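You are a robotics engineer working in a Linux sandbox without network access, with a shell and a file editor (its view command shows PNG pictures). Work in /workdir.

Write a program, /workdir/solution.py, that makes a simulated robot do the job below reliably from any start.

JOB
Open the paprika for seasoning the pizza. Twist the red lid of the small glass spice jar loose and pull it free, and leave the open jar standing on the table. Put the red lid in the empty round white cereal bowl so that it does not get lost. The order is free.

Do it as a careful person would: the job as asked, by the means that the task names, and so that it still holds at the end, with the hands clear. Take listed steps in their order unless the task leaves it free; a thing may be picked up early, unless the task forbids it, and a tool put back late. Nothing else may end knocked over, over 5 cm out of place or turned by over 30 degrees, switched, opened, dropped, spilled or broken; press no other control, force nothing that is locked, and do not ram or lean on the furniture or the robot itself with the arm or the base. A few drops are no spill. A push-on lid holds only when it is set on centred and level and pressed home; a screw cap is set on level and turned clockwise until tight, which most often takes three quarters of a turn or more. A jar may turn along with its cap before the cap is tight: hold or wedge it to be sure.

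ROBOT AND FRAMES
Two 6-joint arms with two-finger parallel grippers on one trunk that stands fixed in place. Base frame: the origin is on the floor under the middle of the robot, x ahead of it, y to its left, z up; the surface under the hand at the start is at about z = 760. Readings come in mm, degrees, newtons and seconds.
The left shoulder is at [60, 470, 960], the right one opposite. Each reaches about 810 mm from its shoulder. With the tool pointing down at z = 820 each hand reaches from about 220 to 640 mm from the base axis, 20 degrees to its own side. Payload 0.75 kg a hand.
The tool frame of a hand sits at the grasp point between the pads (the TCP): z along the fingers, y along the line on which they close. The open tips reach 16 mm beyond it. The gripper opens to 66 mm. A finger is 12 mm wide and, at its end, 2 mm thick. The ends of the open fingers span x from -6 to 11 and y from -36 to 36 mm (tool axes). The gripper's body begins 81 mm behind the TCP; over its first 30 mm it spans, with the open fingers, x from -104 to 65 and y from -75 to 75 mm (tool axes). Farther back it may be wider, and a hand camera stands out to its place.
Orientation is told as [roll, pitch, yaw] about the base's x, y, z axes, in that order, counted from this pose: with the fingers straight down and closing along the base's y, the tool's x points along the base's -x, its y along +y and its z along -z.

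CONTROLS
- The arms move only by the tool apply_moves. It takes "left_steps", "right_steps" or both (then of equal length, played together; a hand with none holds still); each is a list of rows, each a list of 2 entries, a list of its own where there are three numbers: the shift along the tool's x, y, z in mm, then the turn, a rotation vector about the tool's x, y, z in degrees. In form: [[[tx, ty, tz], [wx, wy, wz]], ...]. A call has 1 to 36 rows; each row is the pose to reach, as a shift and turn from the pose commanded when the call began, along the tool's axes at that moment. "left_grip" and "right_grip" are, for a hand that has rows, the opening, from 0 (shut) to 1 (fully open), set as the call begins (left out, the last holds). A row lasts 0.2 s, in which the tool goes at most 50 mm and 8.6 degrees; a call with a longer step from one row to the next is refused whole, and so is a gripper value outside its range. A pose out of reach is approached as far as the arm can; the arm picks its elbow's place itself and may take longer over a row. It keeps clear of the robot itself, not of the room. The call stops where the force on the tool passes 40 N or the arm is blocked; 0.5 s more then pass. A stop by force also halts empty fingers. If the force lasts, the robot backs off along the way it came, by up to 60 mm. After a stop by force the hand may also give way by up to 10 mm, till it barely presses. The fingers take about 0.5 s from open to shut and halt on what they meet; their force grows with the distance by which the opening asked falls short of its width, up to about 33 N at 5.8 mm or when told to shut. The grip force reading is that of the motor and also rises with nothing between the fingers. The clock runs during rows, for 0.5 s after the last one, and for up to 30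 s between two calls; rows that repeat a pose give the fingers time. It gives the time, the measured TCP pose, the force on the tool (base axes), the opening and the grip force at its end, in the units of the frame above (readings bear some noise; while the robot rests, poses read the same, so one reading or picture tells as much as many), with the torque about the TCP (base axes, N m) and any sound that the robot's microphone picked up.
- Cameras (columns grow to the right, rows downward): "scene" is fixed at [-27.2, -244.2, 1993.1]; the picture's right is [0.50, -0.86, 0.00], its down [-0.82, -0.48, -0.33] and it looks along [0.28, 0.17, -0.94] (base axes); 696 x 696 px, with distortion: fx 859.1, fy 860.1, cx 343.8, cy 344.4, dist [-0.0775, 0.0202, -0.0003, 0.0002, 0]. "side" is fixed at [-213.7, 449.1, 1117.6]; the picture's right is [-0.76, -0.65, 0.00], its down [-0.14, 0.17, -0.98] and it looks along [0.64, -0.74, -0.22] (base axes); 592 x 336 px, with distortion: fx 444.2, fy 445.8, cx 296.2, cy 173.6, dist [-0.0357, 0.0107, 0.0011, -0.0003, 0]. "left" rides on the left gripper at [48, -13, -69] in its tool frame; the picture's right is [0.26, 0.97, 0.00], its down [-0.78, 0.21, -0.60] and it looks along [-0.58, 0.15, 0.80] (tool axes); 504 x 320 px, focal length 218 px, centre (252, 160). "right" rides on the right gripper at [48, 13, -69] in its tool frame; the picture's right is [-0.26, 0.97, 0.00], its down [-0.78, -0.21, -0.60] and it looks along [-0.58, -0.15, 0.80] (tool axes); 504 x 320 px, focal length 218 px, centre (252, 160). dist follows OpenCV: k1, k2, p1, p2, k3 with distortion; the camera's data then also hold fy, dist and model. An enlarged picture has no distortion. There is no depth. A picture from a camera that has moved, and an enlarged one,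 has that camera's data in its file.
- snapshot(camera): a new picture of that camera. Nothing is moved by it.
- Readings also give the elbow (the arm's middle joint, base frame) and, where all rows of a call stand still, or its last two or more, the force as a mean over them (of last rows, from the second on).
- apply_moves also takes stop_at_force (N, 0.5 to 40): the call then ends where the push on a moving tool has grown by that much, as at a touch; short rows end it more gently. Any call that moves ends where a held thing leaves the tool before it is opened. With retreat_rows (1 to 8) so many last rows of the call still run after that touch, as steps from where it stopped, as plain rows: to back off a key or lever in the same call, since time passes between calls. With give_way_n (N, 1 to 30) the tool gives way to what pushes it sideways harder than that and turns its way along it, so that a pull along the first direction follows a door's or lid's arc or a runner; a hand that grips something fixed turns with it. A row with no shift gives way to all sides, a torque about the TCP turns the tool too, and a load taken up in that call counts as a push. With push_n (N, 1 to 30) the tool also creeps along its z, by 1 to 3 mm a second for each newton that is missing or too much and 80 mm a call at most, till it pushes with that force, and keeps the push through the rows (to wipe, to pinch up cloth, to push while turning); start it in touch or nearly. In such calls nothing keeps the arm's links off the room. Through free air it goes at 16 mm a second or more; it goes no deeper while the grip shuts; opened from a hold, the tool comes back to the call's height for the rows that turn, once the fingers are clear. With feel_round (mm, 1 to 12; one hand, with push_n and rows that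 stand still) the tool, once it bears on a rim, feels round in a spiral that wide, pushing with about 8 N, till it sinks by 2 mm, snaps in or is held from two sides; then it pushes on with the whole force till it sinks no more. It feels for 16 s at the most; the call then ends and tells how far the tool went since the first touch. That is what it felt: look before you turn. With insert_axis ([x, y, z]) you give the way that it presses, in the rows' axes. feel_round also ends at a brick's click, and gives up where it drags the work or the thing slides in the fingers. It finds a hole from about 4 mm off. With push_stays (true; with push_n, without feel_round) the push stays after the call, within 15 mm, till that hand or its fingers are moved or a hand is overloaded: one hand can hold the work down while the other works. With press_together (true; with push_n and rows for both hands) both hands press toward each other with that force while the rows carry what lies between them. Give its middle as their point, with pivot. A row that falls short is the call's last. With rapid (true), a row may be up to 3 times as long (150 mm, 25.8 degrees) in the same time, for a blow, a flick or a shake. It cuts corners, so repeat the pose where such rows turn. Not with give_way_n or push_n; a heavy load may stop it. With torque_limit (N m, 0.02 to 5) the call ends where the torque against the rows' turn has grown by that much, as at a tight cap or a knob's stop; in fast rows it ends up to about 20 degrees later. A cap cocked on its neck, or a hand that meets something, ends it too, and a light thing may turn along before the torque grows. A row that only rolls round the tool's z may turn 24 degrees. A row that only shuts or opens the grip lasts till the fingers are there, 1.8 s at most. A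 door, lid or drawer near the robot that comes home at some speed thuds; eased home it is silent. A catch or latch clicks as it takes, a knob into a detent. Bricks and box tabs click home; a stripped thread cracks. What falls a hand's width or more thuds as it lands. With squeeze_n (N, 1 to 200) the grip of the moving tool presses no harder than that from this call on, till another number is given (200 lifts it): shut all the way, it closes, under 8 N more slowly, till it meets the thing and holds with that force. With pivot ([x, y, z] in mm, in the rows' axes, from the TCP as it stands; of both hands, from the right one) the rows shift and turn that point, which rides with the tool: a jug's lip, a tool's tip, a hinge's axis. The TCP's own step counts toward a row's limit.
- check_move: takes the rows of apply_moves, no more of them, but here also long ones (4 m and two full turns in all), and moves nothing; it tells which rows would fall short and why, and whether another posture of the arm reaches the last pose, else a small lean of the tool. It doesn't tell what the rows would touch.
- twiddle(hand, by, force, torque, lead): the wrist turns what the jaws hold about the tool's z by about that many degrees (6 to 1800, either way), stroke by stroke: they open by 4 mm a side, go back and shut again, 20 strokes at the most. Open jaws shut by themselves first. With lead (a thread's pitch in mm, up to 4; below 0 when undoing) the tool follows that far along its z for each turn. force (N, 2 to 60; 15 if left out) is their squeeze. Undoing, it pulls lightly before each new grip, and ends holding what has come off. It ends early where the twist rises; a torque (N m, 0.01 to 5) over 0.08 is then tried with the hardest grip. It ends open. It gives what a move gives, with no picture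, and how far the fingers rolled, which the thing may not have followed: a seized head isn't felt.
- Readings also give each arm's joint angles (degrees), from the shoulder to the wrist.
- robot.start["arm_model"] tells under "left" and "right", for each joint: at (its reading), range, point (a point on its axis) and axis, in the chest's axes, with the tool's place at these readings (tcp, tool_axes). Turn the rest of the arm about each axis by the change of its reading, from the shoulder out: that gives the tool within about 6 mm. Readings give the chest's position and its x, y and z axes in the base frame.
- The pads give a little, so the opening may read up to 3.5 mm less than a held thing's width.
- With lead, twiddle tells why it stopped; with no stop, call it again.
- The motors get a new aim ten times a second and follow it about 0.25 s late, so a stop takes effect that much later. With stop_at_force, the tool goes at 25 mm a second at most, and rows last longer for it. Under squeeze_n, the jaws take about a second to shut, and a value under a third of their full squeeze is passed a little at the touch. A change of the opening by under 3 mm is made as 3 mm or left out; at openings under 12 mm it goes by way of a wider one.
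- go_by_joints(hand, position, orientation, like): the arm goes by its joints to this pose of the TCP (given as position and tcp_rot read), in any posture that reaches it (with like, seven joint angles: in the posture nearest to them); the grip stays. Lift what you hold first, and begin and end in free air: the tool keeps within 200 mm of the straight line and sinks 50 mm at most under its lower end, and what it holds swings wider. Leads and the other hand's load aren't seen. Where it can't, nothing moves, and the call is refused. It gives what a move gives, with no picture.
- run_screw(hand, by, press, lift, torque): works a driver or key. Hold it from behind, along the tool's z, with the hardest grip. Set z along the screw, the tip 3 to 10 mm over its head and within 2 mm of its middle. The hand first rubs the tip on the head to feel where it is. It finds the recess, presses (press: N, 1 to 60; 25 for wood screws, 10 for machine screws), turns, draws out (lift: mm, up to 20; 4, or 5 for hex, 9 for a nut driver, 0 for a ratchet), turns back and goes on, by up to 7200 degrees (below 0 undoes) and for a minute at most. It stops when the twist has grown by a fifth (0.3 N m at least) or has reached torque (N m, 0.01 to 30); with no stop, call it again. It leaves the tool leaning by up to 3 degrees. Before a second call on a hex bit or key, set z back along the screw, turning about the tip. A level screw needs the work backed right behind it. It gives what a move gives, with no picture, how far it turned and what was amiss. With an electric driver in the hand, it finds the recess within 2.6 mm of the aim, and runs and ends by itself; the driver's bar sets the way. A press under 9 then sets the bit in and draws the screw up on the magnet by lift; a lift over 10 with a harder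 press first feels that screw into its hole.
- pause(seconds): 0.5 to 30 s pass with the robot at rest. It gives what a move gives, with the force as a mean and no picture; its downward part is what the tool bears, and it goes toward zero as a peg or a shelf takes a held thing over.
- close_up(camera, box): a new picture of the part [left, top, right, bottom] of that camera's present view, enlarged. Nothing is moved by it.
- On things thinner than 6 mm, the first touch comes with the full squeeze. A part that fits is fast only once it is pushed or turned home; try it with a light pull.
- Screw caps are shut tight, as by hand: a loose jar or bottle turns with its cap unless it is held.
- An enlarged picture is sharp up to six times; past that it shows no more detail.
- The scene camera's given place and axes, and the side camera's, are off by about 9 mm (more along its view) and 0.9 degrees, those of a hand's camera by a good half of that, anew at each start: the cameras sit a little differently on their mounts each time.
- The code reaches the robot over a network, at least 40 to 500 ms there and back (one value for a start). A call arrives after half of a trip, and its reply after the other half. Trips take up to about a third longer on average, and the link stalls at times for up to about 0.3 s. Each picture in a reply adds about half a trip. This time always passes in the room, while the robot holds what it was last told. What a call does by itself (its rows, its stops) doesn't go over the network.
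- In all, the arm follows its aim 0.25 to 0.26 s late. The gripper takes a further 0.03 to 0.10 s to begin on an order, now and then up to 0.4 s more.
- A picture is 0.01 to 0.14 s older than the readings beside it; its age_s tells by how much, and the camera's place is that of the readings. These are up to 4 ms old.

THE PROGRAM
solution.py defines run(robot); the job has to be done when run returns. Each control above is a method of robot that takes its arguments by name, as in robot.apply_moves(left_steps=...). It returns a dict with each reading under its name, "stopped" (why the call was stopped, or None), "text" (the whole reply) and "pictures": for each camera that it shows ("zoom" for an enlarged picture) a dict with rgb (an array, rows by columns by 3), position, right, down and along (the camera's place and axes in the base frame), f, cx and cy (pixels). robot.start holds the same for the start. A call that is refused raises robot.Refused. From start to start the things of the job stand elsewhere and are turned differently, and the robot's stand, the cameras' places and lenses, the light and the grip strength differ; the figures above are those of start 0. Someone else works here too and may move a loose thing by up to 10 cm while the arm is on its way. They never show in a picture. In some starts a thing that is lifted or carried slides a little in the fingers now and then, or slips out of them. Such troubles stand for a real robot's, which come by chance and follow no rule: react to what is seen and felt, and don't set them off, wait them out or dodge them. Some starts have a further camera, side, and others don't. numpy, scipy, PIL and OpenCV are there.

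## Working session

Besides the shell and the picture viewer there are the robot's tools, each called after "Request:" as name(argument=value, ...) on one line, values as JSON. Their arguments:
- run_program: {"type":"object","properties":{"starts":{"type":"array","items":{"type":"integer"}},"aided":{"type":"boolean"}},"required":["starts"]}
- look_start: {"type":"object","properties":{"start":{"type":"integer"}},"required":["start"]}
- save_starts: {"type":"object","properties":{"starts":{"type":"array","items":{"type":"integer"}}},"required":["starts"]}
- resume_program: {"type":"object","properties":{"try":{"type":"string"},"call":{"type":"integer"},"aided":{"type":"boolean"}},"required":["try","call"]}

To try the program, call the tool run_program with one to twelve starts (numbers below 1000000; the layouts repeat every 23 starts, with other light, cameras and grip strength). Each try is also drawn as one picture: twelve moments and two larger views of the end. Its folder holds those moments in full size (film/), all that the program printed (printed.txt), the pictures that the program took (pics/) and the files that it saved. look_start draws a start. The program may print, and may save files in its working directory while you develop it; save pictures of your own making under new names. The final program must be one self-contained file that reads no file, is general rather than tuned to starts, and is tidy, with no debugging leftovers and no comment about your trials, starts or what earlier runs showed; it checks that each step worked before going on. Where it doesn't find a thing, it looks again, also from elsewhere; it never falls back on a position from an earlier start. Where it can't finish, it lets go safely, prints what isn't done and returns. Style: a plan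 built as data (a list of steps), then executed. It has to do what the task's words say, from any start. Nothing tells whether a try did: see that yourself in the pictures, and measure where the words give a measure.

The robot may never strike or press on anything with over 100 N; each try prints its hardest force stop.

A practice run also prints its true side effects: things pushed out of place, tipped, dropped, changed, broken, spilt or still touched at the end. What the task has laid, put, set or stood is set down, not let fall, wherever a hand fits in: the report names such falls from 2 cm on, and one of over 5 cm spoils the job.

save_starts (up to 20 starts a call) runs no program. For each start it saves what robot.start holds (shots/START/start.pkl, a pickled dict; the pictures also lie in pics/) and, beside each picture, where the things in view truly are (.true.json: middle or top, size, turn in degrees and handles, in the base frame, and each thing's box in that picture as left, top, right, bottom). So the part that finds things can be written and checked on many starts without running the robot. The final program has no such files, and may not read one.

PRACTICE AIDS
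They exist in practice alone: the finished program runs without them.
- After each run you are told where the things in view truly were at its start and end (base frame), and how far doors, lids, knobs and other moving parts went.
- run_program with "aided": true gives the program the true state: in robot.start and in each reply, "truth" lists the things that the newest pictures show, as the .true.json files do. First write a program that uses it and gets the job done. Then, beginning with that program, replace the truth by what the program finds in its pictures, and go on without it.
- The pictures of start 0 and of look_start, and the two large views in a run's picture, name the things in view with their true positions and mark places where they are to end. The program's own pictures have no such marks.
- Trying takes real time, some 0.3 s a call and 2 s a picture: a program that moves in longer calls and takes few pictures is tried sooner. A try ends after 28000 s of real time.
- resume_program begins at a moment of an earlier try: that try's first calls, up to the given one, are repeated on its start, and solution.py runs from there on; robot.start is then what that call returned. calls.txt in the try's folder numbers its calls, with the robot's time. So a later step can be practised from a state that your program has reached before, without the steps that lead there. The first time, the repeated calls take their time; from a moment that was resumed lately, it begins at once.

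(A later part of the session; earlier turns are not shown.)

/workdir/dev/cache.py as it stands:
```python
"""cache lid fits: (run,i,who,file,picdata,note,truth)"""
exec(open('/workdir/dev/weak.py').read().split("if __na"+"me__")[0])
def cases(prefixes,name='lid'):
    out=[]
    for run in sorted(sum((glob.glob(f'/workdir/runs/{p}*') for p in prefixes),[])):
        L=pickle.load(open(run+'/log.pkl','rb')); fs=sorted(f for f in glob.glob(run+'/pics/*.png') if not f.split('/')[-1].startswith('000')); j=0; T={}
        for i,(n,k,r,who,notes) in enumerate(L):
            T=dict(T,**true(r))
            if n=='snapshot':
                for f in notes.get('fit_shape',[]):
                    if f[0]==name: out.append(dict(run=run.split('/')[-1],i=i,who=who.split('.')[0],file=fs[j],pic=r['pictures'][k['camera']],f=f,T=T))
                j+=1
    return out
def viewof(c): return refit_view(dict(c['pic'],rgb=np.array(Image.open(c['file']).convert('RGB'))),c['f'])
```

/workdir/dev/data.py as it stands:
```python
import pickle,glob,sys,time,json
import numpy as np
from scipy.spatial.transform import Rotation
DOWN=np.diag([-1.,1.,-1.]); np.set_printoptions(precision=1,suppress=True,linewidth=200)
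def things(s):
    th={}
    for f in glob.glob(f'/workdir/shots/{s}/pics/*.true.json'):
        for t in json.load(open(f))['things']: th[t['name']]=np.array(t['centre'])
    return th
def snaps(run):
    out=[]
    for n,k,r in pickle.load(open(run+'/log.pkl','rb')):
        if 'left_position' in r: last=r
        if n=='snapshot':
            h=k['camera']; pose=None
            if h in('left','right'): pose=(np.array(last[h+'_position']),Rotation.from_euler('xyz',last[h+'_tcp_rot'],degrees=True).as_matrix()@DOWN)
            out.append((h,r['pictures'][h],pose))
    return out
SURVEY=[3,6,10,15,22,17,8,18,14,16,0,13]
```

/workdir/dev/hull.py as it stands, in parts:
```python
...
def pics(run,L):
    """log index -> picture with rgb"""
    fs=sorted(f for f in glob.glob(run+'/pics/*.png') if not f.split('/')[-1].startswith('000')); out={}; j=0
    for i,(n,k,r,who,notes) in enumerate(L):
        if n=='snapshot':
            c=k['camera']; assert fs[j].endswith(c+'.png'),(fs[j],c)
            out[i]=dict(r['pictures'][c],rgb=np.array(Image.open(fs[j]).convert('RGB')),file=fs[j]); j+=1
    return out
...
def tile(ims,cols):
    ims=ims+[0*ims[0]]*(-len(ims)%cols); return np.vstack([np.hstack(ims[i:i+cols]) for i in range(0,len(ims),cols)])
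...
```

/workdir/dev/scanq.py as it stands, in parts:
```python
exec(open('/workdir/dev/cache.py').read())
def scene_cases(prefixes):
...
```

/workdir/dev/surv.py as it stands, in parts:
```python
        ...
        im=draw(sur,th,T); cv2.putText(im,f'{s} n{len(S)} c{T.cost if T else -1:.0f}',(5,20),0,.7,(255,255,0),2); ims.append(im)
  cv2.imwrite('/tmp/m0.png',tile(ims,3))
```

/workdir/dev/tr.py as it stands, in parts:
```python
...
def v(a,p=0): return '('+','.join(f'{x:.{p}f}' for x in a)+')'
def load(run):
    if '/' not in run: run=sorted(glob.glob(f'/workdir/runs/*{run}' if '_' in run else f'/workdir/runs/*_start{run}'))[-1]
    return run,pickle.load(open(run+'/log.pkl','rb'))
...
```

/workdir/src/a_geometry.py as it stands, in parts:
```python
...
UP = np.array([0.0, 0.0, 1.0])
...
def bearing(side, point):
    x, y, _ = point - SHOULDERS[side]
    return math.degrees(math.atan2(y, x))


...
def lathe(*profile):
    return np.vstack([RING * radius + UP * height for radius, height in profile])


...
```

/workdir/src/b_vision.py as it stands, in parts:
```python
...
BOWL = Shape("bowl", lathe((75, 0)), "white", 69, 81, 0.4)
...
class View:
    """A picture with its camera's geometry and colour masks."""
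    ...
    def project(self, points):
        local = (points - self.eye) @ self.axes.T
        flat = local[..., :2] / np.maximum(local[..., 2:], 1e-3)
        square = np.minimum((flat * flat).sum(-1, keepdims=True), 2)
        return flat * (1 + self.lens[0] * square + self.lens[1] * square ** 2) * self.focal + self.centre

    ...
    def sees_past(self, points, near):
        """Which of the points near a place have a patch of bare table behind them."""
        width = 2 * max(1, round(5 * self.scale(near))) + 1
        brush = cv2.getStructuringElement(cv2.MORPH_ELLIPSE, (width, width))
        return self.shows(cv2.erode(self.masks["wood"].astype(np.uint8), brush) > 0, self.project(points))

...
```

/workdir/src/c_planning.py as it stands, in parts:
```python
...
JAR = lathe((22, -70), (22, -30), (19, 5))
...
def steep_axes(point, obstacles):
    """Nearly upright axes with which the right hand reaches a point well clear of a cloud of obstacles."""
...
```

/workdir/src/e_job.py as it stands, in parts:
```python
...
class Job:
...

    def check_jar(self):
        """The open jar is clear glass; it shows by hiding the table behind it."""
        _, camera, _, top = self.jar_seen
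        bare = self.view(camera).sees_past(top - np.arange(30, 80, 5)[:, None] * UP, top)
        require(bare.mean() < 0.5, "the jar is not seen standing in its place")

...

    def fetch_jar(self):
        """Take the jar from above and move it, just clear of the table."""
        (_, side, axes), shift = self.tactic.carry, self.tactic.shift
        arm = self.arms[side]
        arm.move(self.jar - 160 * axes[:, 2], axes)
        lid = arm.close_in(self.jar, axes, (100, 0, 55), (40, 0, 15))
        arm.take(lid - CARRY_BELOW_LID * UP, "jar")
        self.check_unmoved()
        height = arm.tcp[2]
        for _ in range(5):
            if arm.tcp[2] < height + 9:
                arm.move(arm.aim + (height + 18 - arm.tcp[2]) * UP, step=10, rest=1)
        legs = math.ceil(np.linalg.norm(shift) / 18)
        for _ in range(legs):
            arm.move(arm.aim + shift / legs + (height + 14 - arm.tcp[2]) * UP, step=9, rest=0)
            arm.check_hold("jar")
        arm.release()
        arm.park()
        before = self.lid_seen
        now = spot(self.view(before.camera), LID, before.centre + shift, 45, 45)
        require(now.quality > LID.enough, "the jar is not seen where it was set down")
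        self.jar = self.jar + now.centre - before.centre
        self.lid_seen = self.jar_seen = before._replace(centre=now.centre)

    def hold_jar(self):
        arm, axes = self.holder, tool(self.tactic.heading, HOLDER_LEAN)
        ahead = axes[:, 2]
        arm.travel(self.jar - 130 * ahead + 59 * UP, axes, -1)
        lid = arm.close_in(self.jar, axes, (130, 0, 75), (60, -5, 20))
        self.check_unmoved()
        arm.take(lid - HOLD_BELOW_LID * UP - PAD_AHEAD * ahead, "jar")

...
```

Request:
run_program(starts=[95,98,99,103,108,109,110,111,112,113,114,100])

```text
start 95: the program ran to its end; ended at 286 s after 174 calls; force stops 0; side effects: none; picture: runs/017_start95/film.png
truly, at the start (base frame, mm): spice jar middle [499.0, 116.0, 810.0], turned 46.0 degrees; lid middle [499.0, 116.0, 854.0], turned 46.0 degrees; small bowl middle [408.0, -110.0, 794.0], turned -127.0 degrees; salt shaker middle [420.0, 170.0, 804.0], turned -90.0 degrees; mozzarella piece middle [582.0, -95.0, 794.0], turned -80.0 degrees; mozzarella piece middle [584.0, -119.0, 795.0], turned -87.0 degrees; mozzarella crumb middle [576.0, -70.0, 772.0], turned -82.0 degrees; mozzarella piece middle [599.0, -65.0, 790.0], turned -100.0 degrees; mozzarella piece middle [603.0, -92.0, 791.0], turned -92.0 degrees; mozzarella piece middle [614.0, -142.0, 805.0], turned -89.0 degrees; mozzarella piece middle [597.0, -135.0, 784.0], turned -98.0 degrees; mozzarella piece middle [597.0, -111.0, 778.0], turned -88.0 degrees; mozzarella piece middle [621.0, -113.0, 801.0], turned -56.0 degrees; pastry brush middle [520.0, 480.0, 766.0], turned -85.0 degrees; mozzarella piece middle [613.0, -85.0, 778.0], turned -104.0 degrees; square bowl middle [634.0, -85.0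, 804.0], turned -90.0 degrees
truly, at the end (base frame, mm): spice jar middle [403.0, 36.0, 810.0], turned 54.0 degrees; lid middle [401.0, -118.0, 777.0], turned -112.0 degrees; small bowl middle [408.0, -110.0, 794.0], turned -127.0 degrees; salt shaker middle [420.0, 170.0, 804.0], turned -90.0 degrees; pastry brush middle [520.0, 480.0, 766.0], turned -85.0 degrees; wooden spoon middle [600.0, 450.0, 768.0], turned -94.0 degrees; mozzarella piece middle [584.0, -119.0, 795.0], turned -87.0 degrees; mozzarella piece middle [614.0, -142.0, 805.0], turned -89.0 degrees
Done: the open jar stands on the table and its lid lies in the bowl.

start 98: the program ran to its end; ended at 339 s after 195 calls; force stops 0; side effects: spice jar/cap is still touched; picture: runs/017_start98/film.png
truly, at the start (base frame, mm): spice jar middle [490.0, 134.0, 810.0], turned 88.0 degrees; lid middle [490.0, 134.0, 854.0], turned 88.0 degrees; small bowl middle [350.0, -36.0, 794.0], turned 20.0 degrees; salt shaker middle [420.0, 220.0, 804.0], turned -90.0 degrees; mozzarella piece middle [584.0, -69.0, 795.0], turned -87.0 degrees; mozzarella piece middle [582.0, -44.0, 794.0], turned -80.0 degrees; mozzarella piece middle [614.0, -92.0, 805.0], turned -89.0 degrees; mozzarella crumb middle [577.0, -20.0, 772.0], turned -82.0 degrees; mozzarella piece middle [597.0, -85.0, 784.0], turned -98.0 degrees; mozzarella piece middle [603.0, -42.0, 791.0], turned -92.0 degrees; mozzarella piece middle [597.0, -61.0, 778.0], turned -88.0 degrees; mozzarella piece middle [621.0, -63.0, 801.0], turned -56.0 degrees; mozzarella piece middle [599.0, -14.0, 790.0], turned -100.0 degrees; mozzarella piece middle [613.0, -35.0, 778.0], turned -104.0 degrees; mozzarella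 piece middle [625.0, -89.0, 785.0], turned -95.0 degrees; mozzarella piece middle [638.0, -98.0, 798.0], turned -91.0 degrees
truly, at the end (base frame, mm): spice jar middle [474.0, 13.0, 810.0], turned 87.0 degrees; lid middle [289.0, -371.0, 1008.0], turned -21.0 degrees; small bowl middle [350.0, -36.0, 794.0], turned 20.0 degrees; salt shaker middle [420.0, 220.0, 804.0], turned -90.0 degrees; pastry brush middle [520.0, 530.0, 766.0], turned -85.0 degrees
Trouble: the bowl is not seen where it was.
Trouble: the bowl is not seen where it was.
Trouble: the bowl is not seen where it was.
Trouble: the bowl is not seen where it was.
Trouble: the bowl is not seen where it was.
Trouble: the bowl is not seen where it was.
Trouble: the place is out of the right hand's reach.
Not done: lay the lid in the bowl; check that the lid lies in the bowl; let go of the jar; check that the open jar stands.

start 99: the program ran to its end; ended at 249 s after 151 calls; force stops 0; side effects: none; picture: runs/017_start99/film.png
truly, at the start (base frame, mm): spice jar middle [441.0, 136.0, 810.0], turned 102.0 degrees; lid middle [441.0, 136.0, 854.0], turned 102.0 degrees; small bowl middle [383.0, -55.0, 794.0], turned 136.0 degrees; salt shaker middle [420.0, 370.0, 804.0], turned -90.0 degrees; mozzarella piece middle [584.0, 81.0, 795.0], turned -87.0 degrees; mozzarella piece middle [582.0, 105.0, 794.0], turned -80.0 degrees; mozzarella piece middle [614.0, 58.0, 805.0], turned -89.0 degrees; mozzarella piece middle [597.0, 65.0, 784.0], turned -98.0 degrees; mozzarella piece middle [621.0, 87.0, 801.0], turned -56.0 degrees; mozzarella piece middle [597.0, 89.0, 778.0], turned -88.0 degrees; mozzarella crumb middle [577.0, 130.0, 772.0], turned -82.0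 degrees; mozzarella piece middle [603.0, 108.0, 791.0], turned -92.0 degrees; mozzarella piece middle [638.0, 52.0, 798.0], turned -91.0 degrees
truly, at the end (base frame, mm): spice jar middle [386.0, 98.0, 810.0], turned 108.0 degrees; lid middle [379.0, -56.0, 777.0], turned -4.0 degrees; small bowl middle [383.0, -55.0, 794.0], turned 136.0 degrees; salt shaker middle [420.0, 370.0, 804.0], turned -90.0 degrees; pizza pan middle [390.0, -630.0, 769.0], turned -90.0 degrees; flowered plate middle [636.0, 317.0, 769.0], turned -90.0 degrees; mozzarella crumb middle [577.0, 130.0, 772.0], turned -82.0 degrees; mozzarella piece middle [582.0, 105.0, 794.0], turned -80.0 degrees; mozzarella piece middle [599.0, 135.0, 790.0], turned -100.0 degrees
Done: the open jar stands on the table and its lid lies in the bowl.

start 103: the program ran to its end; ended at 219 s after 149 calls; force stops 0; side effects: none; picture: runs/017_start103/film.png
truly, at the start (base frame, mm): spice jar middle [458.0, 32.0, 810.0], turned 99.0 degrees; lid middle [458.0, 32.0, 854.0], turned 99.0 degrees; small bowl middle [322.0, -125.0, 794.0], turned -46.0 degrees; salt shaker middle [420.0, 270.0, 804.0], turned -90.0 degrees; mozzarella piece middle [582.0, 5.0, 794.0], turned -80.0 degrees; mozzarella piece middle [584.0, -19.0, 795.0], turned -87.0 degrees; mozzarella piece middle [599.0, 35.0, 790.0], turned -100.0 degrees; mozzarella piece middle [603.0, 8.0, 791.0], turned -92.0 degrees; mozzarella piece middle [597.0, -11.0, 778.0], turned -88.0 degrees; mozzarella piece middle [621.0, -13.0, 801.0], turned -56.0 degrees; mozzarella piece middle [613.0, 15.0, 778.0], turned -104.0 degrees; mozzarella piece middle [614.0, -42.0, 805.0], turned -89.0 degrees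; square bowl middle [634.0, 15.0, 804.0], turned -90.0 degrees; mozzarella piece middle [597.0, -35.0, 784.0], turned -98.0 degrees; mozzarella crumb middle [639.0, 76.0, 773.0], turned -75.0 degrees; flowered plate middle [636.0, 217.0, 769.0], turned -90.0 degrees
truly, at the end (base frame, mm): spice jar middle [450.0, -7.0, 810.0], turned 98.0 degrees; lid middle [322.0, -128.0, 777.0], turned -28.0 degrees; small bowl middle [322.0, -126.0, 794.0], turned -47.0 degrees; salt shaker middle [420.0, 270.0, 804.0], turned -90.0 degrees; pastry brush middle [520.0, 580.0, 766.0], turned -85.0 degrees; wooden spoon middle [600.0, 550.0, 768.0], turned -94.0 degrees; flowered plate middle [636.0, 217.0, 769.0], turned -90.0 degrees; pizza pan middle [390.0, -730.0, 769.0], turned -90.0 degrees
Done: the open jar stands on the table and its lid lies in the bowl.

start 108: the program ran to its end; ended at 254 s after 154 calls; force stops 0; side effects: none; picture: runs/017_start108/film.png
truly, at the start (base frame, mm): spice jar middle [477.0, 172.0, 810.0], turned 57.0 degrees; lid middle [477.0, 172.0, 854.0], turned 57.0 degrees; small bowl middle [393.0, -120.0, 794.0], turned -88.0 degrees; salt shaker middle [470.0, 320.0, 804.0], turned -90.0 degrees; mozzarella piece middle [634.0, 31.0, 795.0], turned -87.0 degrees; mozzarella piece middle [632.0, 56.0, 794.0], turned -80.0 degrees; mozzarella piece middle [664.0, 8.0, 805.0], turned -89.0 degrees; mozzarella piece middle [647.0, 15.0, 784.0], turned -98.0 degrees; mozzarella piece middle [647.0, 39.0, 778.0], turned -88.0 degrees; mozzarella piece middle [671.0, 37.0, 801.0], turned -56.0 degrees; mozzarella piece middle [653.0, 58.0, 791.0], turned -92.0 degrees; mozzarella piece middle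 [675.0, 11.0, 785.0], turned -95.0 degrees; mozzarella piece middle [649.0, 86.0, 790.0], turned -100.0 degrees; mozzarella piece middle [688.0, 2.0, 798.0], turned -91.0 degrees; mozzarella piece middle [663.0, 65.0, 778.0], turned -104.0 degrees; square bowl middle [684.0, 65.0, 804.0], turned -90.0 degrees
truly, at the end (base frame, mm): spice jar middle [381.0, 47.0, 810.0], turned 57.0 degrees; lid middle [389.0, -129.0, 777.0], turned -75.0 degrees; small bowl middle [393.0, -120.0, 794.0], turned -88.0 degrees; salt shaker middle [470.0, 320.0, 804.0], turned -90.0 degrees; pizza pan middle [440.0, -680.0, 769.0], turned -90.0 degrees; pastry brush middle [570.0, 630.0, 766.0], turned -85.0 degrees
Done: the open jar stands on the table and its lid lies in the bowl.

start 109: the program ran to its end; ended at 269 s after 179 calls; force stops 0; side effects: none; picture: runs/017_start109/film.png
truly, at the start (base frame, mm): spice jar middle [488.0, -35.0, 810.0], turned 133.0 degrees; lid middle [488.0, -35.0, 854.0], turned 133.0 degrees; small bowl middle [352.0, -45.0, 794.0], turned 79.0 degrees; salt shaker middle [470.0, 270.0, 804.0], turned -90.0 degrees
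truly, at the end (base frame, mm): spice jar middle [471.0, 23.0, 810.0], turned 133.0 degrees; lid middle [349.0, -50.0, 777.0], turned 15.0 degrees; small bowl middle [352.0, -45.0, 794.0], turned 79.0 degrees; salt shaker middle [470.0, 270.0, 804.0], turned -90.0 degrees
Trouble: the bowl is not seen where it was.
Done: the open jar stands on the table and its lid lies in the bowl.

start 110: the program ran to its end; ended at 260 s after 161 calls; force stops 0; side effects: none; picture: runs/017_start110/film.png
truly, at the start (base frame, mm): spice jar middle [421.0, 64.0, 810.0], turned -4.0 degrees; lid middle [421.0, 64.0, 854.0], turned -4.0 degrees; small bowl middle [500.0, -255.0, 794.0], turned 116.0 degrees; salt shaker middle [520.0, 170.0, 804.0], turned -90.0 degrees; mozzarella piece middle [682.0, -95.0, 794.0], turned -80.0 degrees; mozzarella piece middle [684.0, -119.0, 795.0], turned -87.0 degrees; mozzarella crumb middle [676.0, -70.0, 772.0], turned -82.0 degrees; mozzarella piece middle [697.0, -135.0, 784.0], turned -98.0 degrees; mozzarella piece middle [714.0, -142.0, 805.0], turned -89.0 degrees; mozzarella piece middle [697.0, -111.0, 778.0], turned -88.0 degrees; mozzarella piece middle [703.0, -92.0, 791.0], turned -92.0 degrees; mozzarella piece middle [699.0, -65.0, 790.0], turned -100.0 degrees
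truly, at the end (base frame, mm): spice jar middle [422.0, 64.0, 810.0], turned -3.0 degrees; lid middle [495.0, -258.0, 777.0], turned -121.0 degrees; small bowl middle [500.0, -255.0, 794.0], turned 116.0 degrees; salt shaker middle [520.0, 170.0, 804.0], turned -90.0 degrees; pastry brush middle [620.0, 480.0, 766.0], turned -85.0 degrees
Done: the open jar stands on the table and its lid lies in the bowl.

start 111: the program ran to its end; ended at 241 s after 150 calls; force stops 0; side effects: none; picture: runs/017_start111/film.png
truly, at the start (base frame, mm): spice jar middle [385.0, 113.0, 810.0], turned 137.0 degrees; lid middle [385.0, 113.0, 854.0], turned 137.0 degrees; small bowl middle [384.0, -129.0, 794.0], turned 179.0 degrees; salt shaker middle [470.0, 220.0, 804.0], turned -90.0 degrees; mozzarella piece middle [634.0, -69.0, 795.0], turned -87.0 degrees
truly, at the end (base frame, mm): spice jar middle [371.0, 31.0, 810.0], turned 142.0 degrees; lid middle [382.0, -135.0, 777.0], turned -5.0 degrees; small bowl middle [384.0, -129.0, 794.0], turned 179.0 degrees; salt shaker middle [470.0, 220.0, 804.0], turned -90.0 degrees; wooden spoon middle [650.0, 500.0, 768.0], turned -94.0 degrees
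Done: the open jar stands on the table and its lid lies in the bowl.

start 112: the program ran to its end; ended at 224 s after 127 calls; force stops 0; side effects: none; picture: runs/017_start112/film.png
truly, at the start (base frame, mm): spice jar middle [363.0, 103.0, 810.0], turned -104.0 degrees; lid middle [363.0, 103.0, 854.0], turned -104.0 degrees; small bowl middle [433.0, -157.0, 794.0], turned -133.0 degrees; salt shaker middle [470.0, 320.0, 804.0], turned -90.0 degrees; mozzarella piece middle [634.0, 31.0, 795.0], turned -87.0 degrees; mozzarella piece middle [632.0, 56.0, 794.0], turned -80.0 degrees; mozzarella piece middle [664.0, 8.0, 805.0], turned -89.0 degrees; mozzarella piece middle [647.0, 15.0, 784.0], turned -98.0 degrees; mozzarella piece middle [647.0, 39.0, 778.0], turned -88.0 degrees; mozzarella piece middle [671.0, 37.0, 801.0], turned -56.0 degrees; mozzarella piece middle [653.0, 58.0, 791.0], turned -92.0 degrees; mozzarella piece middle [688.0, 2.0, 798.0], turned -91.0 degrees; mozzarella piece middle [675.0, 11.0, 785.0], turned -95.0 degrees; mozzarella piece middle [649.0, 86.0, 790.0], turned -100.0 degrees; mozzarella piece middle [678.0, 37.0, 786.0], turned -84.0 degrees; mozzarella piece middle [663.0, 65.0, 778.0], turned -104.0 degrees
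truly, at the end (base frame, mm): spice jar middle [367.0, 101.0, 810.0], turned -103.0 degrees; lid middle [430.0, -162.0, 777.0], turned 142.0 degrees; small bowl middle [434.0, -156.0, 794.0], turned -133.0 degrees; salt shaker middle [470.0, 320.0, 804.0], turned -90.0 degrees; pizza pan middle [440.0, -680.0, 769.0], turned -90.0 degrees; pastry brush middle [570.0, 630.0, 766.0], turned -85.0 degrees
Done: the open jar stands on the table and its lid lies in the bowl.

start 113: the program ran to its end; ended at 189 s after 127 calls; force stops 0; side effects: none; picture: runs/017_start113/film.png
truly, at the start (base frame, mm): spice jar middle [367.0, 84.0, 810.0], turned -99.0 degrees; lid middle [367.0, 84.0, 854.0], turned -99.0 degrees; small bowl middle [437.0, -97.0, 794.0], turned 2.0 degrees; salt shaker middle [470.0, 270.0, 804.0], turned -90.0 degrees; mozzarella crumb middle [627.0, 30.0, 772.0], turned -82.0 degrees; mozzarella piece middle [632.0, 6.0, 794.0], turned -80.0 degrees; mozzarella piece middle [634.0, -19.0, 795.0], turned -87.0 degrees; mozzarella piece middle [649.0, 36.0, 790.0], turned -100.0 degrees; flowered plate middle [686.0, 218.0, 769.0], turned -90.0 degrees; mozzarella piece middle [653.0, 8.0, 791.0], turned -92.0 degrees; mozzarella piece middle [664.0, -42.0, 805.0], turned -89.0 degrees; mozzarella piece middle [647.0, -35.0, 784.0], turned -98.0 degrees; mozzarella piece middle [647.0, -11.0, 778.0], turned -88.0 degrees; mozzarella crumb middle [689.0, 76.0, 773.0], turned -75.0 degrees; mozzarella piece middle [663.0, 15.0, 778.0], turned -104.0 degrees; mozzarella piece middle [671.0, -13.0, 801.0], turned -56.0 degrees
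truly, at the end (base frame, mm): spice jar middle [362.0, 85.0, 810.0], turned -93.0 degrees; lid middle [439.0, -101.0, 777.0], turned 162.0 degrees; small bowl middle [437.0, -97.0, 794.0], turned 2.0 degrees; salt shaker middle [470.0, 270.0, 804.0], turned -90.0 degrees
Done: the open jar stands on the table and its lid lies in the bowl.

start 114: the program ran to its end; ended at 332 s after 214 calls; force stops 0; side effects: none; picture: runs/017_start114/film.png
truly, at the start (base frame, mm): spice jar middle [487.0, 172.0, 810.0], turned -149.0 degrees; lid middle [487.0, 172.0, 854.0], turned -149.0 degrees; small bowl middle [353.0, -31.0, 794.0], turned -132.0 degrees; salt shaker middle [420.0, 220.0, 804.0], turned -90.0 degrees; pastry brush middle [520.0, 530.0, 766.0], turned -85.0 degrees; wooden spoon middle [600.0, 500.0, 768.0], turned -94.0 degrees; flour spoon middle [675.0, 510.0, 769.0], turned -87.0 degrees; flowered plate middle [636.0, 168.0, 769.0], turned -90.0 degrees; mozzarella piece middle [582.0, -44.0, 794.0], turned -80.0 degrees; mozzarella piece middle [584.0, -69.0, 795.0], turned -87.0 degrees; pepper mill middle [770.0, 440.0, 850.0], turned -90.0 degrees; mozzarella crumb middle [577.0, -20.0, 772.0], turned -82.0 degrees; mozzarella piece middle [614.0, -92.0, 805.0], turned -89.0 degrees; mozzarella piece middle [597.0, -85.0, 784.0], turned -98.0 degrees; mozzarella piece middle [603.0, -42.0, 791.0], turned -92.0 degrees; mozzarella piece middle [599.0, -14.0, 790.0], turned -100.0 degrees
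truly, at the end (base frame, mm): spice jar middle [325.0, 116.0, 810.0], turned -150.0 degrees; lid middle [350.0, -36.0, 777.0], turned 117.0 degrees; small bowl middle [353.0, -31.0, 794.0], turned -132.0 degrees; salt shaker middle [420.0, 220.0, 804.0], turned -90.0 degrees; pastry brush middle [520.0, 530.0, 766.0], turned -85.0 degrees; wooden spoon middle [600.0, 500.0, 768.0], turned -94.0 degrees
Trouble: the jar is not seen standing in its place.
Trouble: the jar is not seen standing in its place.
Trouble: the jar is not seen standing in its place.
Trouble: the jar is not seen standing in its place.
Trouble: the jar is not seen standing in its place.
Trouble: the jar is not seen standing in its place.
Not done: check that the open jar stands.

start 100: the program ran to its end; ended at 247 s after 162 calls; force stops 0; side effects: none; picture: runs/017_start100/film.png
truly, at the start (base frame, mm): spice jar middle [379.0, 111.0, 810.0], turned 71.0 degrees; lid middle [379.0, 111.0, 854.0], turned 71.0 degrees; small bowl middle [345.0, -29.0, 794.0], turned 112.0 degrees; salt shaker middle [470.0, 270.0, 804.0], turned -90.0 degrees; mozzarella piece middle [632.0, 6.0, 794.0], turned -80.0 degrees; mozzarella piece middle [634.0, -19.0, 795.0], turned -87.0 degrees; mozzarella crumb middle [627.0, 30.0, 772.0], turned -82.0 degrees; mozzarella piece middle [647.0, -35.0, 784.0], turned -98.0 degrees
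truly, at the end (base frame, mm): spice jar middle [383.0, 115.0, 810.0], turned 81.0 degrees; lid middle [345.0, -34.0, 777.0], turned -1.0 degrees; small bowl middle [345.0, -28.0, 794.0], turned 113.0 degrees; salt shaker middle [470.0, 270.0, 804.0], turned -90.0 degrees; pastry brush middle [570.0, 580.0, 766.0], turned -85.0 degrees
Done: the open jar stands on the table and its lid lies in the bowl.
```

```bash
cd /workdir && python3 dev/sm.py 017; cat > /tmp/a.py <<'E'
exec(open('/workdir/dev/cache.py').read())
C=cases(['017','016','014','013'],'bowl'); C.sort(key=lambda c:c['f'][4]); ims=[]; seen=set()
for c in C:
    if (c['run'],c['f'][2]) in seen: continue
    seen.add((c['run'],c['f'][2])); w=viewof(c); im=np.array(Image.open(c['file']).convert('RGB'))[...,::-1].copy()
    for p in w.project(BOWL.body+c['f'][3]): cv2.circle(im,tuple(p.astype(int).tolist()),2,(0,255,0),-1)
    cv2.putText(im,f"{c['run'][-7:]} {c['i']} {c['who']} {c['f'][4]:.2f}",(2,18),0,.6,(255,255,0),2); ims.append(cv2.resize(im,None,fx=.8,fy=.8))
    print(c['run'],c['i'],v(c['f'][1]),c['f'][2],v(c['f'][3]),round(c['f'][4],2))
    if len(ims)==5: break
run,L=load('017_start114'); P=pics(run,L); i=max(i for i in P if L[i][3].startswith('check_jar')); w=View(P[i]); top=[f[1] for l in L if l[3].startswith('fetch_jar') for f in l[4].get('spot',[]) if f[0]=='lid'][-1]
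im=P[i]['rgb'][...,::-1].copy(); pts=top-np.arange(30,80,5)[:,None]*UP
for p,b in zip(w.project(pts),w.sees_past(pts,top)): cv2.circle(im,tuple(p.astype(int).tolist()),1,(0,255,0) if b else (255,0,0),-1)
u=w.project(top).astype(int); ims.append(cv2.resize(cv2.copyMakeBorder(im,100,100,100,100,0)[u[1]+100-40:u[1]+100+88,u[0]:u[0]+201],ims[0].shape[1::-1]))
cv2.imwrite('/tmp/m0.png',tile(ims,3))
E
python3 /tmp/a.py
```

```text
017_start95 [c233 sh(-100,-80) h-50 st(38, 70, 40) left] strokes 7 tilt 0 F 29 
017_start98 [c266 sh(-20,-120) h-80 st(38, 40, 40) left] strokes 7 tilt 0 F 27 b:lay_l0.31
017_start99 [c58 sh(-60,-40) h-110 st(45, 40, 60) left] strokes 5 tilt 0 F 26 b:lay_l0.44
017_start100 [c34 sh(0,0) h-70 st(45, 50, 40) ] strokes 8 tilt 0 F 26 
017_start103 [c40 sh(-20,-40) h-70 st(38, 50, 60) left] strokes 5 tilt 0 F 30 l:look_0.00
017_start108 [c60 sh(-100,-120) h-100 st(38, 50, 60) left] strokes 5 tilt 0 F 22 
017_start109 [c249 sh(-20,60) h-70 st(45, 50, 40) right] strokes 7 tilt 0 F 27 b:lay_l0.38
017_start110 [c28 sh(0,0) h-70 st(45, 50, 40) ] strokes 8 tilt 0 F 27 b:lay_l0.60
017_start111 [c41 sh(-20,-80) h-90 st(38, 60, 60) left] strokes 5 tilt 0 F 27 b:lay_l0.56
017_start112 [c22 sh(0,0) h-90 st(45, 40, 60) ] strokes 5 tilt 0 F 27 
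017_start113 [c28 sh(0,0) h-90 st(38, 30, 60) ] strokes 5 tilt 0 F 26 
017_start114 [c267 sh(-160,-60) h-90 st(45, 40, 60) left] strokes 5 tilt 0 F 22 
017_start98 149 (372,-18,828) (55, 39.0) (354,-28,830) 0.31
017_start109 147 (369,-30,828) (55, 39.0) (354,-45,827) 0.38
016_start62 183 (399,-117,828) (55, 39.0) (395,-120,821) 0.42
013_start22 196 (375,-36,828) (45, 33.0) (354,-20,836) 0.44
017_start99 127 (405,-54,828) (55, 39.0) (384,-50,829) 0.44
```

View /tmp/m0.png

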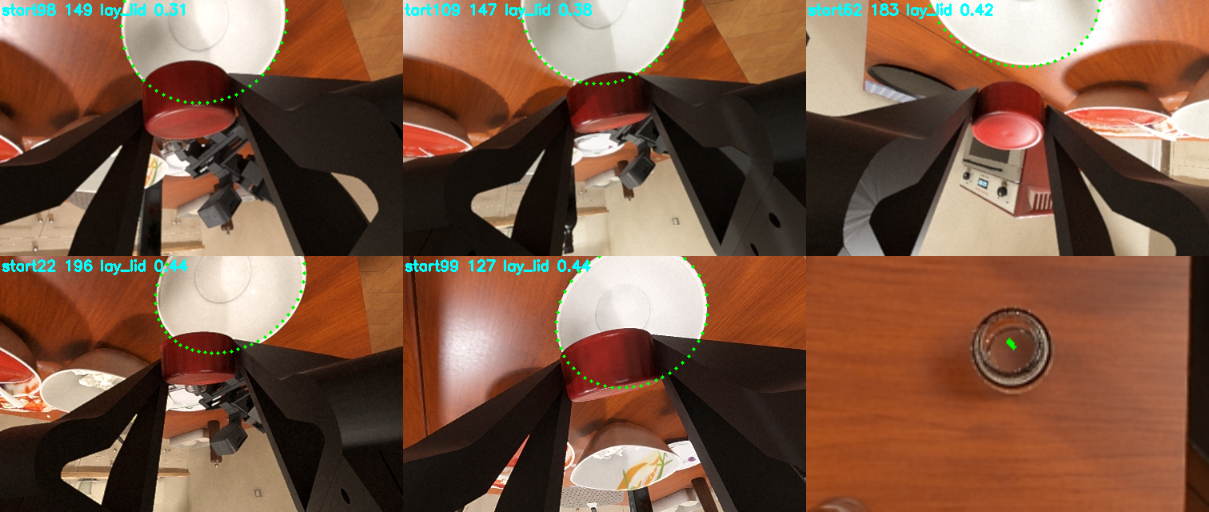

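```bash
cd /workdir && cat > /tmp/a.py <<'E'
exec(open('/workdir/dev/hull.py').read().split("if __name__")[0])
for run in sorted(glob.glob('/workdir/runs/01[47]_*'))+['/workdir/runs/016_start62']:
    L=pickle.load(open(run+'/log.pkl','rb')); A=[(l[4]['aim'][0],l[2]) for l in L if l[3].startswith('lay_lid') and 'aim' in l[4]]
    (s,p,R),r=A[2]; z=R[:,2]; b=[f for l in L if l[3].startswith('lay_lid') for f in l[4].get('fit_shape',[]) if f[0]=='bowl']
    zs=[round(r['right_position'][2]) for a,r in A[5:13]]
    free=steep_axes(b[0][1]-36*UP,np.zeros((1,3)))[:,2]
    print(run[-8:],v(b[0][1][:2]),f"lean {np.degrees(np.arccos(-z[2])):.0f} (free {np.degrees(np.arccos(-free[2])):.0f}) swing {np.degrees(np.arctan2(z[1],z[0]))-bearing('right',b[0][1]):.0f}",[round(f[4],2) for f in b[:2]],'floor',round(b[-1][3][2]-60),'low',min(zs))
E
python3 /tmp/a.py
```

```text
_start46 (327,-156) lean 8 (free 8) swing 0 [0.6, 0.75] floor 762 low 785
_start47 (381,-309) lean 8 (free 8) swing 0 [0.58, 0.62] floor 771 low 786
_start48 (423,-168) lean 8 (free 8) swing 0 [0.65, 0.77] floor 765 low 785
_start50 (507,-165) lean 8 (free 8) swing 0 [0.62, 0.73] floor 765 low 785
_start51 (372,-126) lean 8 (free 8) swing -0 [0.6, 0.6] floor 763 low 785
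_start54 (339,-45) lean 8 (free 8) swing 0 [0.71, 0.75] floor 764 low 785
_start55 (354,-105) lean 8 (free 8) swing 0 [0.71, 0.67] floor 762 low 783
_start56 (342,-135) lean 8 (free 8) swing 0 [0.62, 0.75] floor 770 low 787
_start58 (465,-135) lean 8 (free 8) swing 0 [0.79, 0.77] floor 769 low 793
_start59 (438,-42) lean 14 (free 14) swing 0 [0.56, 0.69] floor 770 low 787
_start60 (525,-165) lean 8 (free 8) swing 0 [0.67, 0.71] floor 765 low 788
_start61 (363,-99) lean 8 (free 8) swing 0 [0.67, 0.73] floor 766 low 786
start100 (327,-33) lean 8 (free 8) swing 0 [0.71, 0.73] floor 764 low 787
start103 (309,-126) lean 8 (free 8) swing -0 [0.69, 0.75] floor 765 low 785
start108 (366,-126) lean 8 (free 8) swing 0 [0.81, 0.77] floor 767 low 792
start109 (369,-30) lean 26 (free 8) swing 0 [0.38, 0.44] floor 766 low 790
start110 (513,-258) lean 8 (free 8) swing -0 [0.6, 0.77] floor 761 low 790
start111 (378,-132) lean 8 (free 8) swing 0 [0.56, 0.65] floor 766 low 786
start112 (402,-165) lean 8 (free 8) swing -0 [0.75, 0.77] floor 766 low 788
start113 (441,-96) lean 8 (free 8) swing 0 [0.69, 0.75] floor 768 low 785
start114 (360,-30) lean 8 (free 8) swing 0 [0.75, 0.79] floor 771 low 789
_start95 (411,-114) lean 8 (free 8) swing 0 [0.67, 0.73] floor 764 low 791
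_start98 (372,-18) lean 20 (free 8) swing -0 [0.31, 0.38] floor 768 low 947
_start99 (405,-54) lean 8 (free 8) swing 0 [0.44, 0.75] floor 770 low 790
_start62 (399,-117) lean 45 (free 8) swing 54 [0.42, 0.48] floor 762 low 1009
```

```bash
cd /workdir && cat > /tmp/a.py <<'E'
exec(open('/workdir/dev/hull.py').read().split("if __name__")[0])
out=[]
for run in sorted(glob.glob('/workdir/runs/01[4567]_*')):
    L=pickle.load(open(run+'/log.pkl','rb')); fs=[f for f in sorted(glob.glob(run+'/pics/*.png')) if not f.split('/')[-1].startswith('000')]
    sn=[i for i,l in enumerate(L) if l[0]=='snapshot']; h=[i for i,l in enumerate(L) if l[3].startswith('hold_jar')][0]
    i0,top=[(i,f[1]) for i,l in enumerate(L[:h]) for f in l[4].get('spot',[]) if f[0]=='lid' and f[2]>.5 and L[i][1]['camera']=='scene' and 'unmoved' not in l[3]][-1]
    i=[i for i in sn if L[i][1]['camera']=='scene'][-1]
    w=View(dict(L[i][2]['pictures']['scene'],rgb=np.array(Image.open(fs[sn.index(i)]).convert('RGB'))))
    out.append((round(float(w.sees_past(JAR+top,top).mean()),2),round(float(w.sees_past(lathe((16,-70),(16,-30),(16,0))+top,top).mean()),2),run[-11:]))
print(sorted(out)[-10:])
E
python3 /tmp/a.py
```

```text
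Traceback (most recent call last):
  File "/tmp/a.py", line 6, in <module>
    i0,top=[(i,f[1]) for i,l in enumerate(L[:h]) for f in l[4].get('spot',[]) if f[0]=='lid' and f[2]>.5 and L[i][1]['camera']=='scene' and 'unmoved' not in l[3]][-1]
           ~~~~~~~~~~~~~~~~~~~~~~~~~~~~~~~~~~~~~~~~~~~~~~~~~~~~~~~~~~~~~~~~~~~~~~~~~~~~~~~~~~~~~~~~~~~~~~~~~~~~~~~~~~~~~~~~~~~~~~~~~~~~~~~~~~~~~~~~~~~~~~~~~~~~~~~^^^^
IndexError: list index out of range
```

```bash
cd /workdir && wc -l src/* && cat build.sh && cat src/a_geometry* src/c_planning*
```

```text
  127 src/a_geometry.py
  217 src/b_vision.py
  113 src/c_planning.py
  172 src/d_robot.py
  285 src/e_job.py
  914 total
#!/bin/bash
cd /workdir
cat src/a_geometry.py > solution.py; printf '\n\n' >> solution.py; cat src/b_vision.py >> solution.py; printf '\n\n' >> solution.py
cat src/c_planning.py src/d_robot.py src/e_job.py >> solution.py
[ "$1" = final ] || cat dev/wrap.py >> solution.py
python3 -c "import ast;ast.parse(open('/workdir/solution.py').read())" && wc -l solution.py
"""Twist the red lid off the spice jar, lay it in the white bowl and leave the jar standing.

The left hand holds the jar from the side. The right hand leans in from above and turns the
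lid in strokes. Lengths are in mm and angles in degrees, in the robot's base frame.
"""
import itertools
import math
from collections import namedtuple

import cv2
import numpy as np
from scipy.ndimage import distance_transform_edt, label
from scipy.optimize import least_squares
from scipy.spatial import cKDTree
from scipy.spatial.transform import Rotation

TABLE = 760.0
LID_ON_JAR = TABLE + 94
LID_ON_TABLE = TABLE + 9
BOWL_RIM = TABLE + 68
BOWL_DEPTH = 60
FREE_AIR = TABLE + 205
HOLD_BELOW_LID = 51
CARRY_BELOW_LID = 30
HOLDER_LEAN = 65
PAD_AHEAD = 5
THREAD_TURN = 270
MOST_STROKES = 16
ATTEMPTS = 6

SHOULDERS = {"left": np.array([60.0, 470.0, 960.0]), "right": np.array([60.0, -470.0, 960.0])}
UPPER_ARM, FOREARM, HAND_LENGTH, ELBOW_OFFSET = 305.9, 300.0, 199.7, 11.23
EASY_REACH = 552
UP = np.array([0.0, 0.0, 1.0])
LEVEL = 1 - UP
RING = np.array([[math.cos(a), math.sin(a), 0.0] for a in np.arange(48) * math.pi / 24])


class Trouble(Exception):
    """A step did not work."""


def require(condition, complaint):
    if not condition:
        raise Trouble(complaint)


def attempt(action):
    """Whether an action goes through without trouble."""
    try:
        action()
    except Trouble as trouble:
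        print(f"Trouble: {trouble}.")
        return False
    return True


# ---------------------------------------------------------------- geometry

def spin(vector):
    return Rotation.from_rotvec(vector, degrees=True).as_matrix()


def tool(heading, lean):
    """Tool axes with the fingers leaning from straight down toward a heading, closing level."""
    ch, sh = math.cos(math.radians(heading)), math.sin(math.radians(heading))
    cl, sl = math.cos(math.radians(lean)), math.sin(math.radians(lean))
    return np.array([[-cl * ch, -sh, sl * ch], [-cl * sh, ch, sl * sh], [-sl, 0.0, -cl]])


def bearing(side, point):
    x, y, _ = point - SHOULDERS[side]
    return math.degrees(math.atan2(y, x))


def apart(a, b):
    """Distance in the plane of the table."""
    return math.hypot(a[0] - b[0], a[1] - b[1])


def grid(*spans):
    """All points of a centred grid, given as (half width, step) for each axis."""
    axes = [np.arange(-int(half / step), int(half / step) + 1) * step for half, step in spans]
    return np.stack(np.meshgrid(*axes, indexing="ij"), -1).astype(float)


def lathe(*profile):
    return np.vstack([RING * radius + UP * height for radius, height in profile])


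def block(*ranges):
    axes = [np.linspace(low, high, math.ceil((high - low) / 12) + 1) for low, high in ranges]
    return np.stack(np.meshgrid(*axes), -1).reshape(-1, 3)


HAND = np.vstack([
    block((-6, 11), (-40, 40), (4, 16)),
    block((-15, 18), (-50, 50), (-20, -8)),
    block((-30, 27), (-62, 62), (-72, -36)),
    block((-22, 17), (-77, 77), (-103, -72)),
    block((38, 63), (-24, 24), (-97, -72)),
    block((-119, -65), (-22, 22), (-143, -99)),
    block((-45, 25), (-40, 40), (-235, -110)),
])


def posture(side, tcp, axes, wrist_sign):
    """Joint angles for a pose, or None near the arm's limits or with a straight wrist."""
    wrist = tcp - HAND_LENGTH * axes[:, 2] - SHOULDERS[side]
    reach = np.linalg.norm(wrist)
    if not 200 < reach < EASY_REACH:
        return None
    azimuth = math.degrees(math.atan2(wrist[1], wrist[0]))
    rise = math.degrees(math.asin(wrist[2] / reach)
                        + math.acos((UPPER_ARM ** 2 + reach ** 2 - FOREARM ** 2) / (2 * UPPER_ARM * reach)))
    bend = math.degrees(math.acos((reach ** 2 - UPPER_ARM ** 2 - FOREARM ** 2) / (2 * UPPER_ARM * FOREARM)))
    seen = wrist_sign * tool(azimuth, 90 + rise - bend).T @ axes
    swing = math.degrees(math.atan2(seen[1, 2], seen[0, 2]))
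    pitch = math.degrees(math.acos(np.clip(wrist_sign * seen[2, 2], -1, 1)))
    roll = math.degrees(math.atan2(seen[2, 1], -seen[2, 0]))
    if not 16 < pitch < 98 or max(abs(swing), abs(roll)) > 150:
        return None
    mirror = 1 if side == "right" else -1
    return [mirror * azimuth, 90 - rise - ELBOW_OFFSET, 0.0, bend + ELBOW_OFFSET,
            mirror * swing, wrist_sign * pitch, mirror * roll]


# ---------------------------------------------------------------- planning

Stroke = namedtuple("Stroke", "cost lean start span")
Grasp = namedtuple("Grasp", "cost side axes")
Tactic = namedtuple("Tactic", "cost shift heading stroke carry")

JAR = lathe((22, -70), (22, -30), (19, 5))
HOLDING_WAY = ((130, 110), (130, 51), (60, 46), (30, 15), (0, 0))


def crowding(room):
    """The cost of passing things with so little clearance."""
    return math.inf if room < 7 else 4 * max(0, 28 - room)


def clear_of(points, top, radius):
    """How far points stay from an upright cylinder."""
    return np.maximum(np.linalg.norm((points - top)[:, :2], axis=1) - radius, points[:, 2] - top[2]).min()


def hand_room(clearance, side, places, axes, wrist_sign):
    """A hand's least clearance at these places, or -1 if one is out of its reach."""
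    if not all(posture(side, tcp, axes, wrist_sign) for tcp in places):
        return -1
    hand = HAND @ axes.T
    return clearance(np.vstack([hand[hand[:, 2] < 90] + tcp for tcp in places]))


def strokes_at(lid):
    """The strokes that the right arm can make on a lid there, cheapest first.

    A stroke that draws the wrist in makes the soft shoulder sag, so it costs more.
    """
    outward = bearing("right", lid)
    strokes = []
    for lean in (38, 45):
        reachable = {heading for heading in range(0, 171, 10)
                     if posture("right", lid + 10 * UP, tool(heading, lean), 1)}
        for start, span in itertools.product(reachable, (60, 50, 40)):
            if reachable.issuperset(range(start, start + span + 1, 10)):
                cost = (60 - span) + max(0, outward - start - 5) + (lean - 38) / 2
                strokes.append(Stroke(cost, lean, start, span))
    return sorted(strokes)


def best_grasp(sides, way, below, clearance):
    """The best grasp from above, so far below the lid, that comes in, follows the lid's way and leaves."""
    options = []
    for side, lean, swing in itertools.product(sides, range(8, 57, 6), range(-90, 91, 15)):
        axes = tool(bearing(side, np.mean(way, 0)) + swing, lean)
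        places = [place - below * UP for place in way]
        places += [place - back * axes[:, 2] for place in (way[0], way[-1]) for back in (55, 110)]
        room = hand_room(clearance, side, places, axes, 1)
        options.append(Grasp(crowding(room) + abs(swing) / 5 + abs(lean - 20) / 3, side, axes))
    return min(options, key=lambda option: option.cost)


def best_carry(surroundings, lid, shift):
    way = [lid + share * shift for share in np.linspace(0, 1, 10)]
    grasp = best_grasp(SHOULDERS, way, CARRY_BELOW_LID, surroundings.clearance)
    jar_room = surroundings.clearance(np.vstack([JAR + place for place in way[2:]])) - 3
    return grasp._replace(cost=grasp.cost + crowding(jar_room))


def choose_tactic(surroundings, lid, nearest_x):
    """Where to stand the jar for the twisting, from which side to hold it, and with which stroke."""
    options = []
    for shift in grid((200, 20), (200, 20), (0, 1)).reshape(-1, 3):
        distance = np.linalg.norm(shift)
        strokes = strokes_at(lid + shift) if lid[0] + shift[0] >= nearest_x else []
        here = []
        for heading in range(-160, 51, 10):
            stroke = next((s for s in strokes if 120 <= s.start - heading <= 240 - s.span), None)
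            if stroke:
                axes = tool(heading, HOLDER_LEAN)
                way = [lid + shift - back * axes[:, 2] + (up - HOLD_BELOW_LID) * UP for back, up in HOLDING_WAY]
                cost = stroke.cost + crowding(hand_room(surroundings.clearance, "left", way, axes, -1))
                cost += abs(stroke.start + stroke.span / 2 - heading - 180) / 10 + 0.2 * distance + 25 * (distance > 0)
                here.append(Tactic(cost, shift, heading, stroke, None))
        options += sorted(here, key=lambda tactic: tactic.cost)[:1]
    best = Tactic(math.inf, None, None, None, None)
    for tactic in sorted(options, key=lambda tactic: tactic.cost):
        if tactic.cost < best.cost and tactic.shift.any():
            carry = best_carry(surroundings, lid, tactic.shift)
            tactic = tactic._replace(cost=tactic.cost + carry.cost, carry=carry)
        if tactic.cost < best.cost:
            best = tactic
    require(best.cost < math.inf, "there is no room to hold the jar")
    return best


def vantage(side, point, swing, back):
    """A pose from which a hand's camera looks at a point from back before it, as steeply as the arm allows."""
    for lean, share in itertools.product((3, 12, 21, 30, 39, 48), (1, 0.5, 0)):
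        axes = tool(bearing(side, point) + share * swing, lean)
        tcp = point - (back + 2 * lean) * unit(axes[:, 2] * LEVEL) + (max(160, FREE_AIR + 20 - point[2]) - lean) * UP
        if posture(side, tcp, axes, 1):
            return tcp, axes
    return None


def steep_axes(point, obstacles):
    """Nearly upright axes with which the right hand reaches a point well clear of a cloud of obstacles."""
    tree, options = cKDTree(obstacles), []
    for lean, swing in itertools.product(range(8, 39, 6), range(-90, 91, 15)):
        axes = tool(bearing("right", point) + swing, lean)
        if posture("right", point, axes, 1) and posture("right", point + 130 * UP, axes, 1):
            room = tree.query(HAND @ axes.T + point)[0].min()
            options.append((lean + abs(swing) / 8 + 2 * max(0, 35 - room), axes))
    require(options, "the place is out of the right hand's reach")
    return min(options, key=lambda option: option[0])[1]
```

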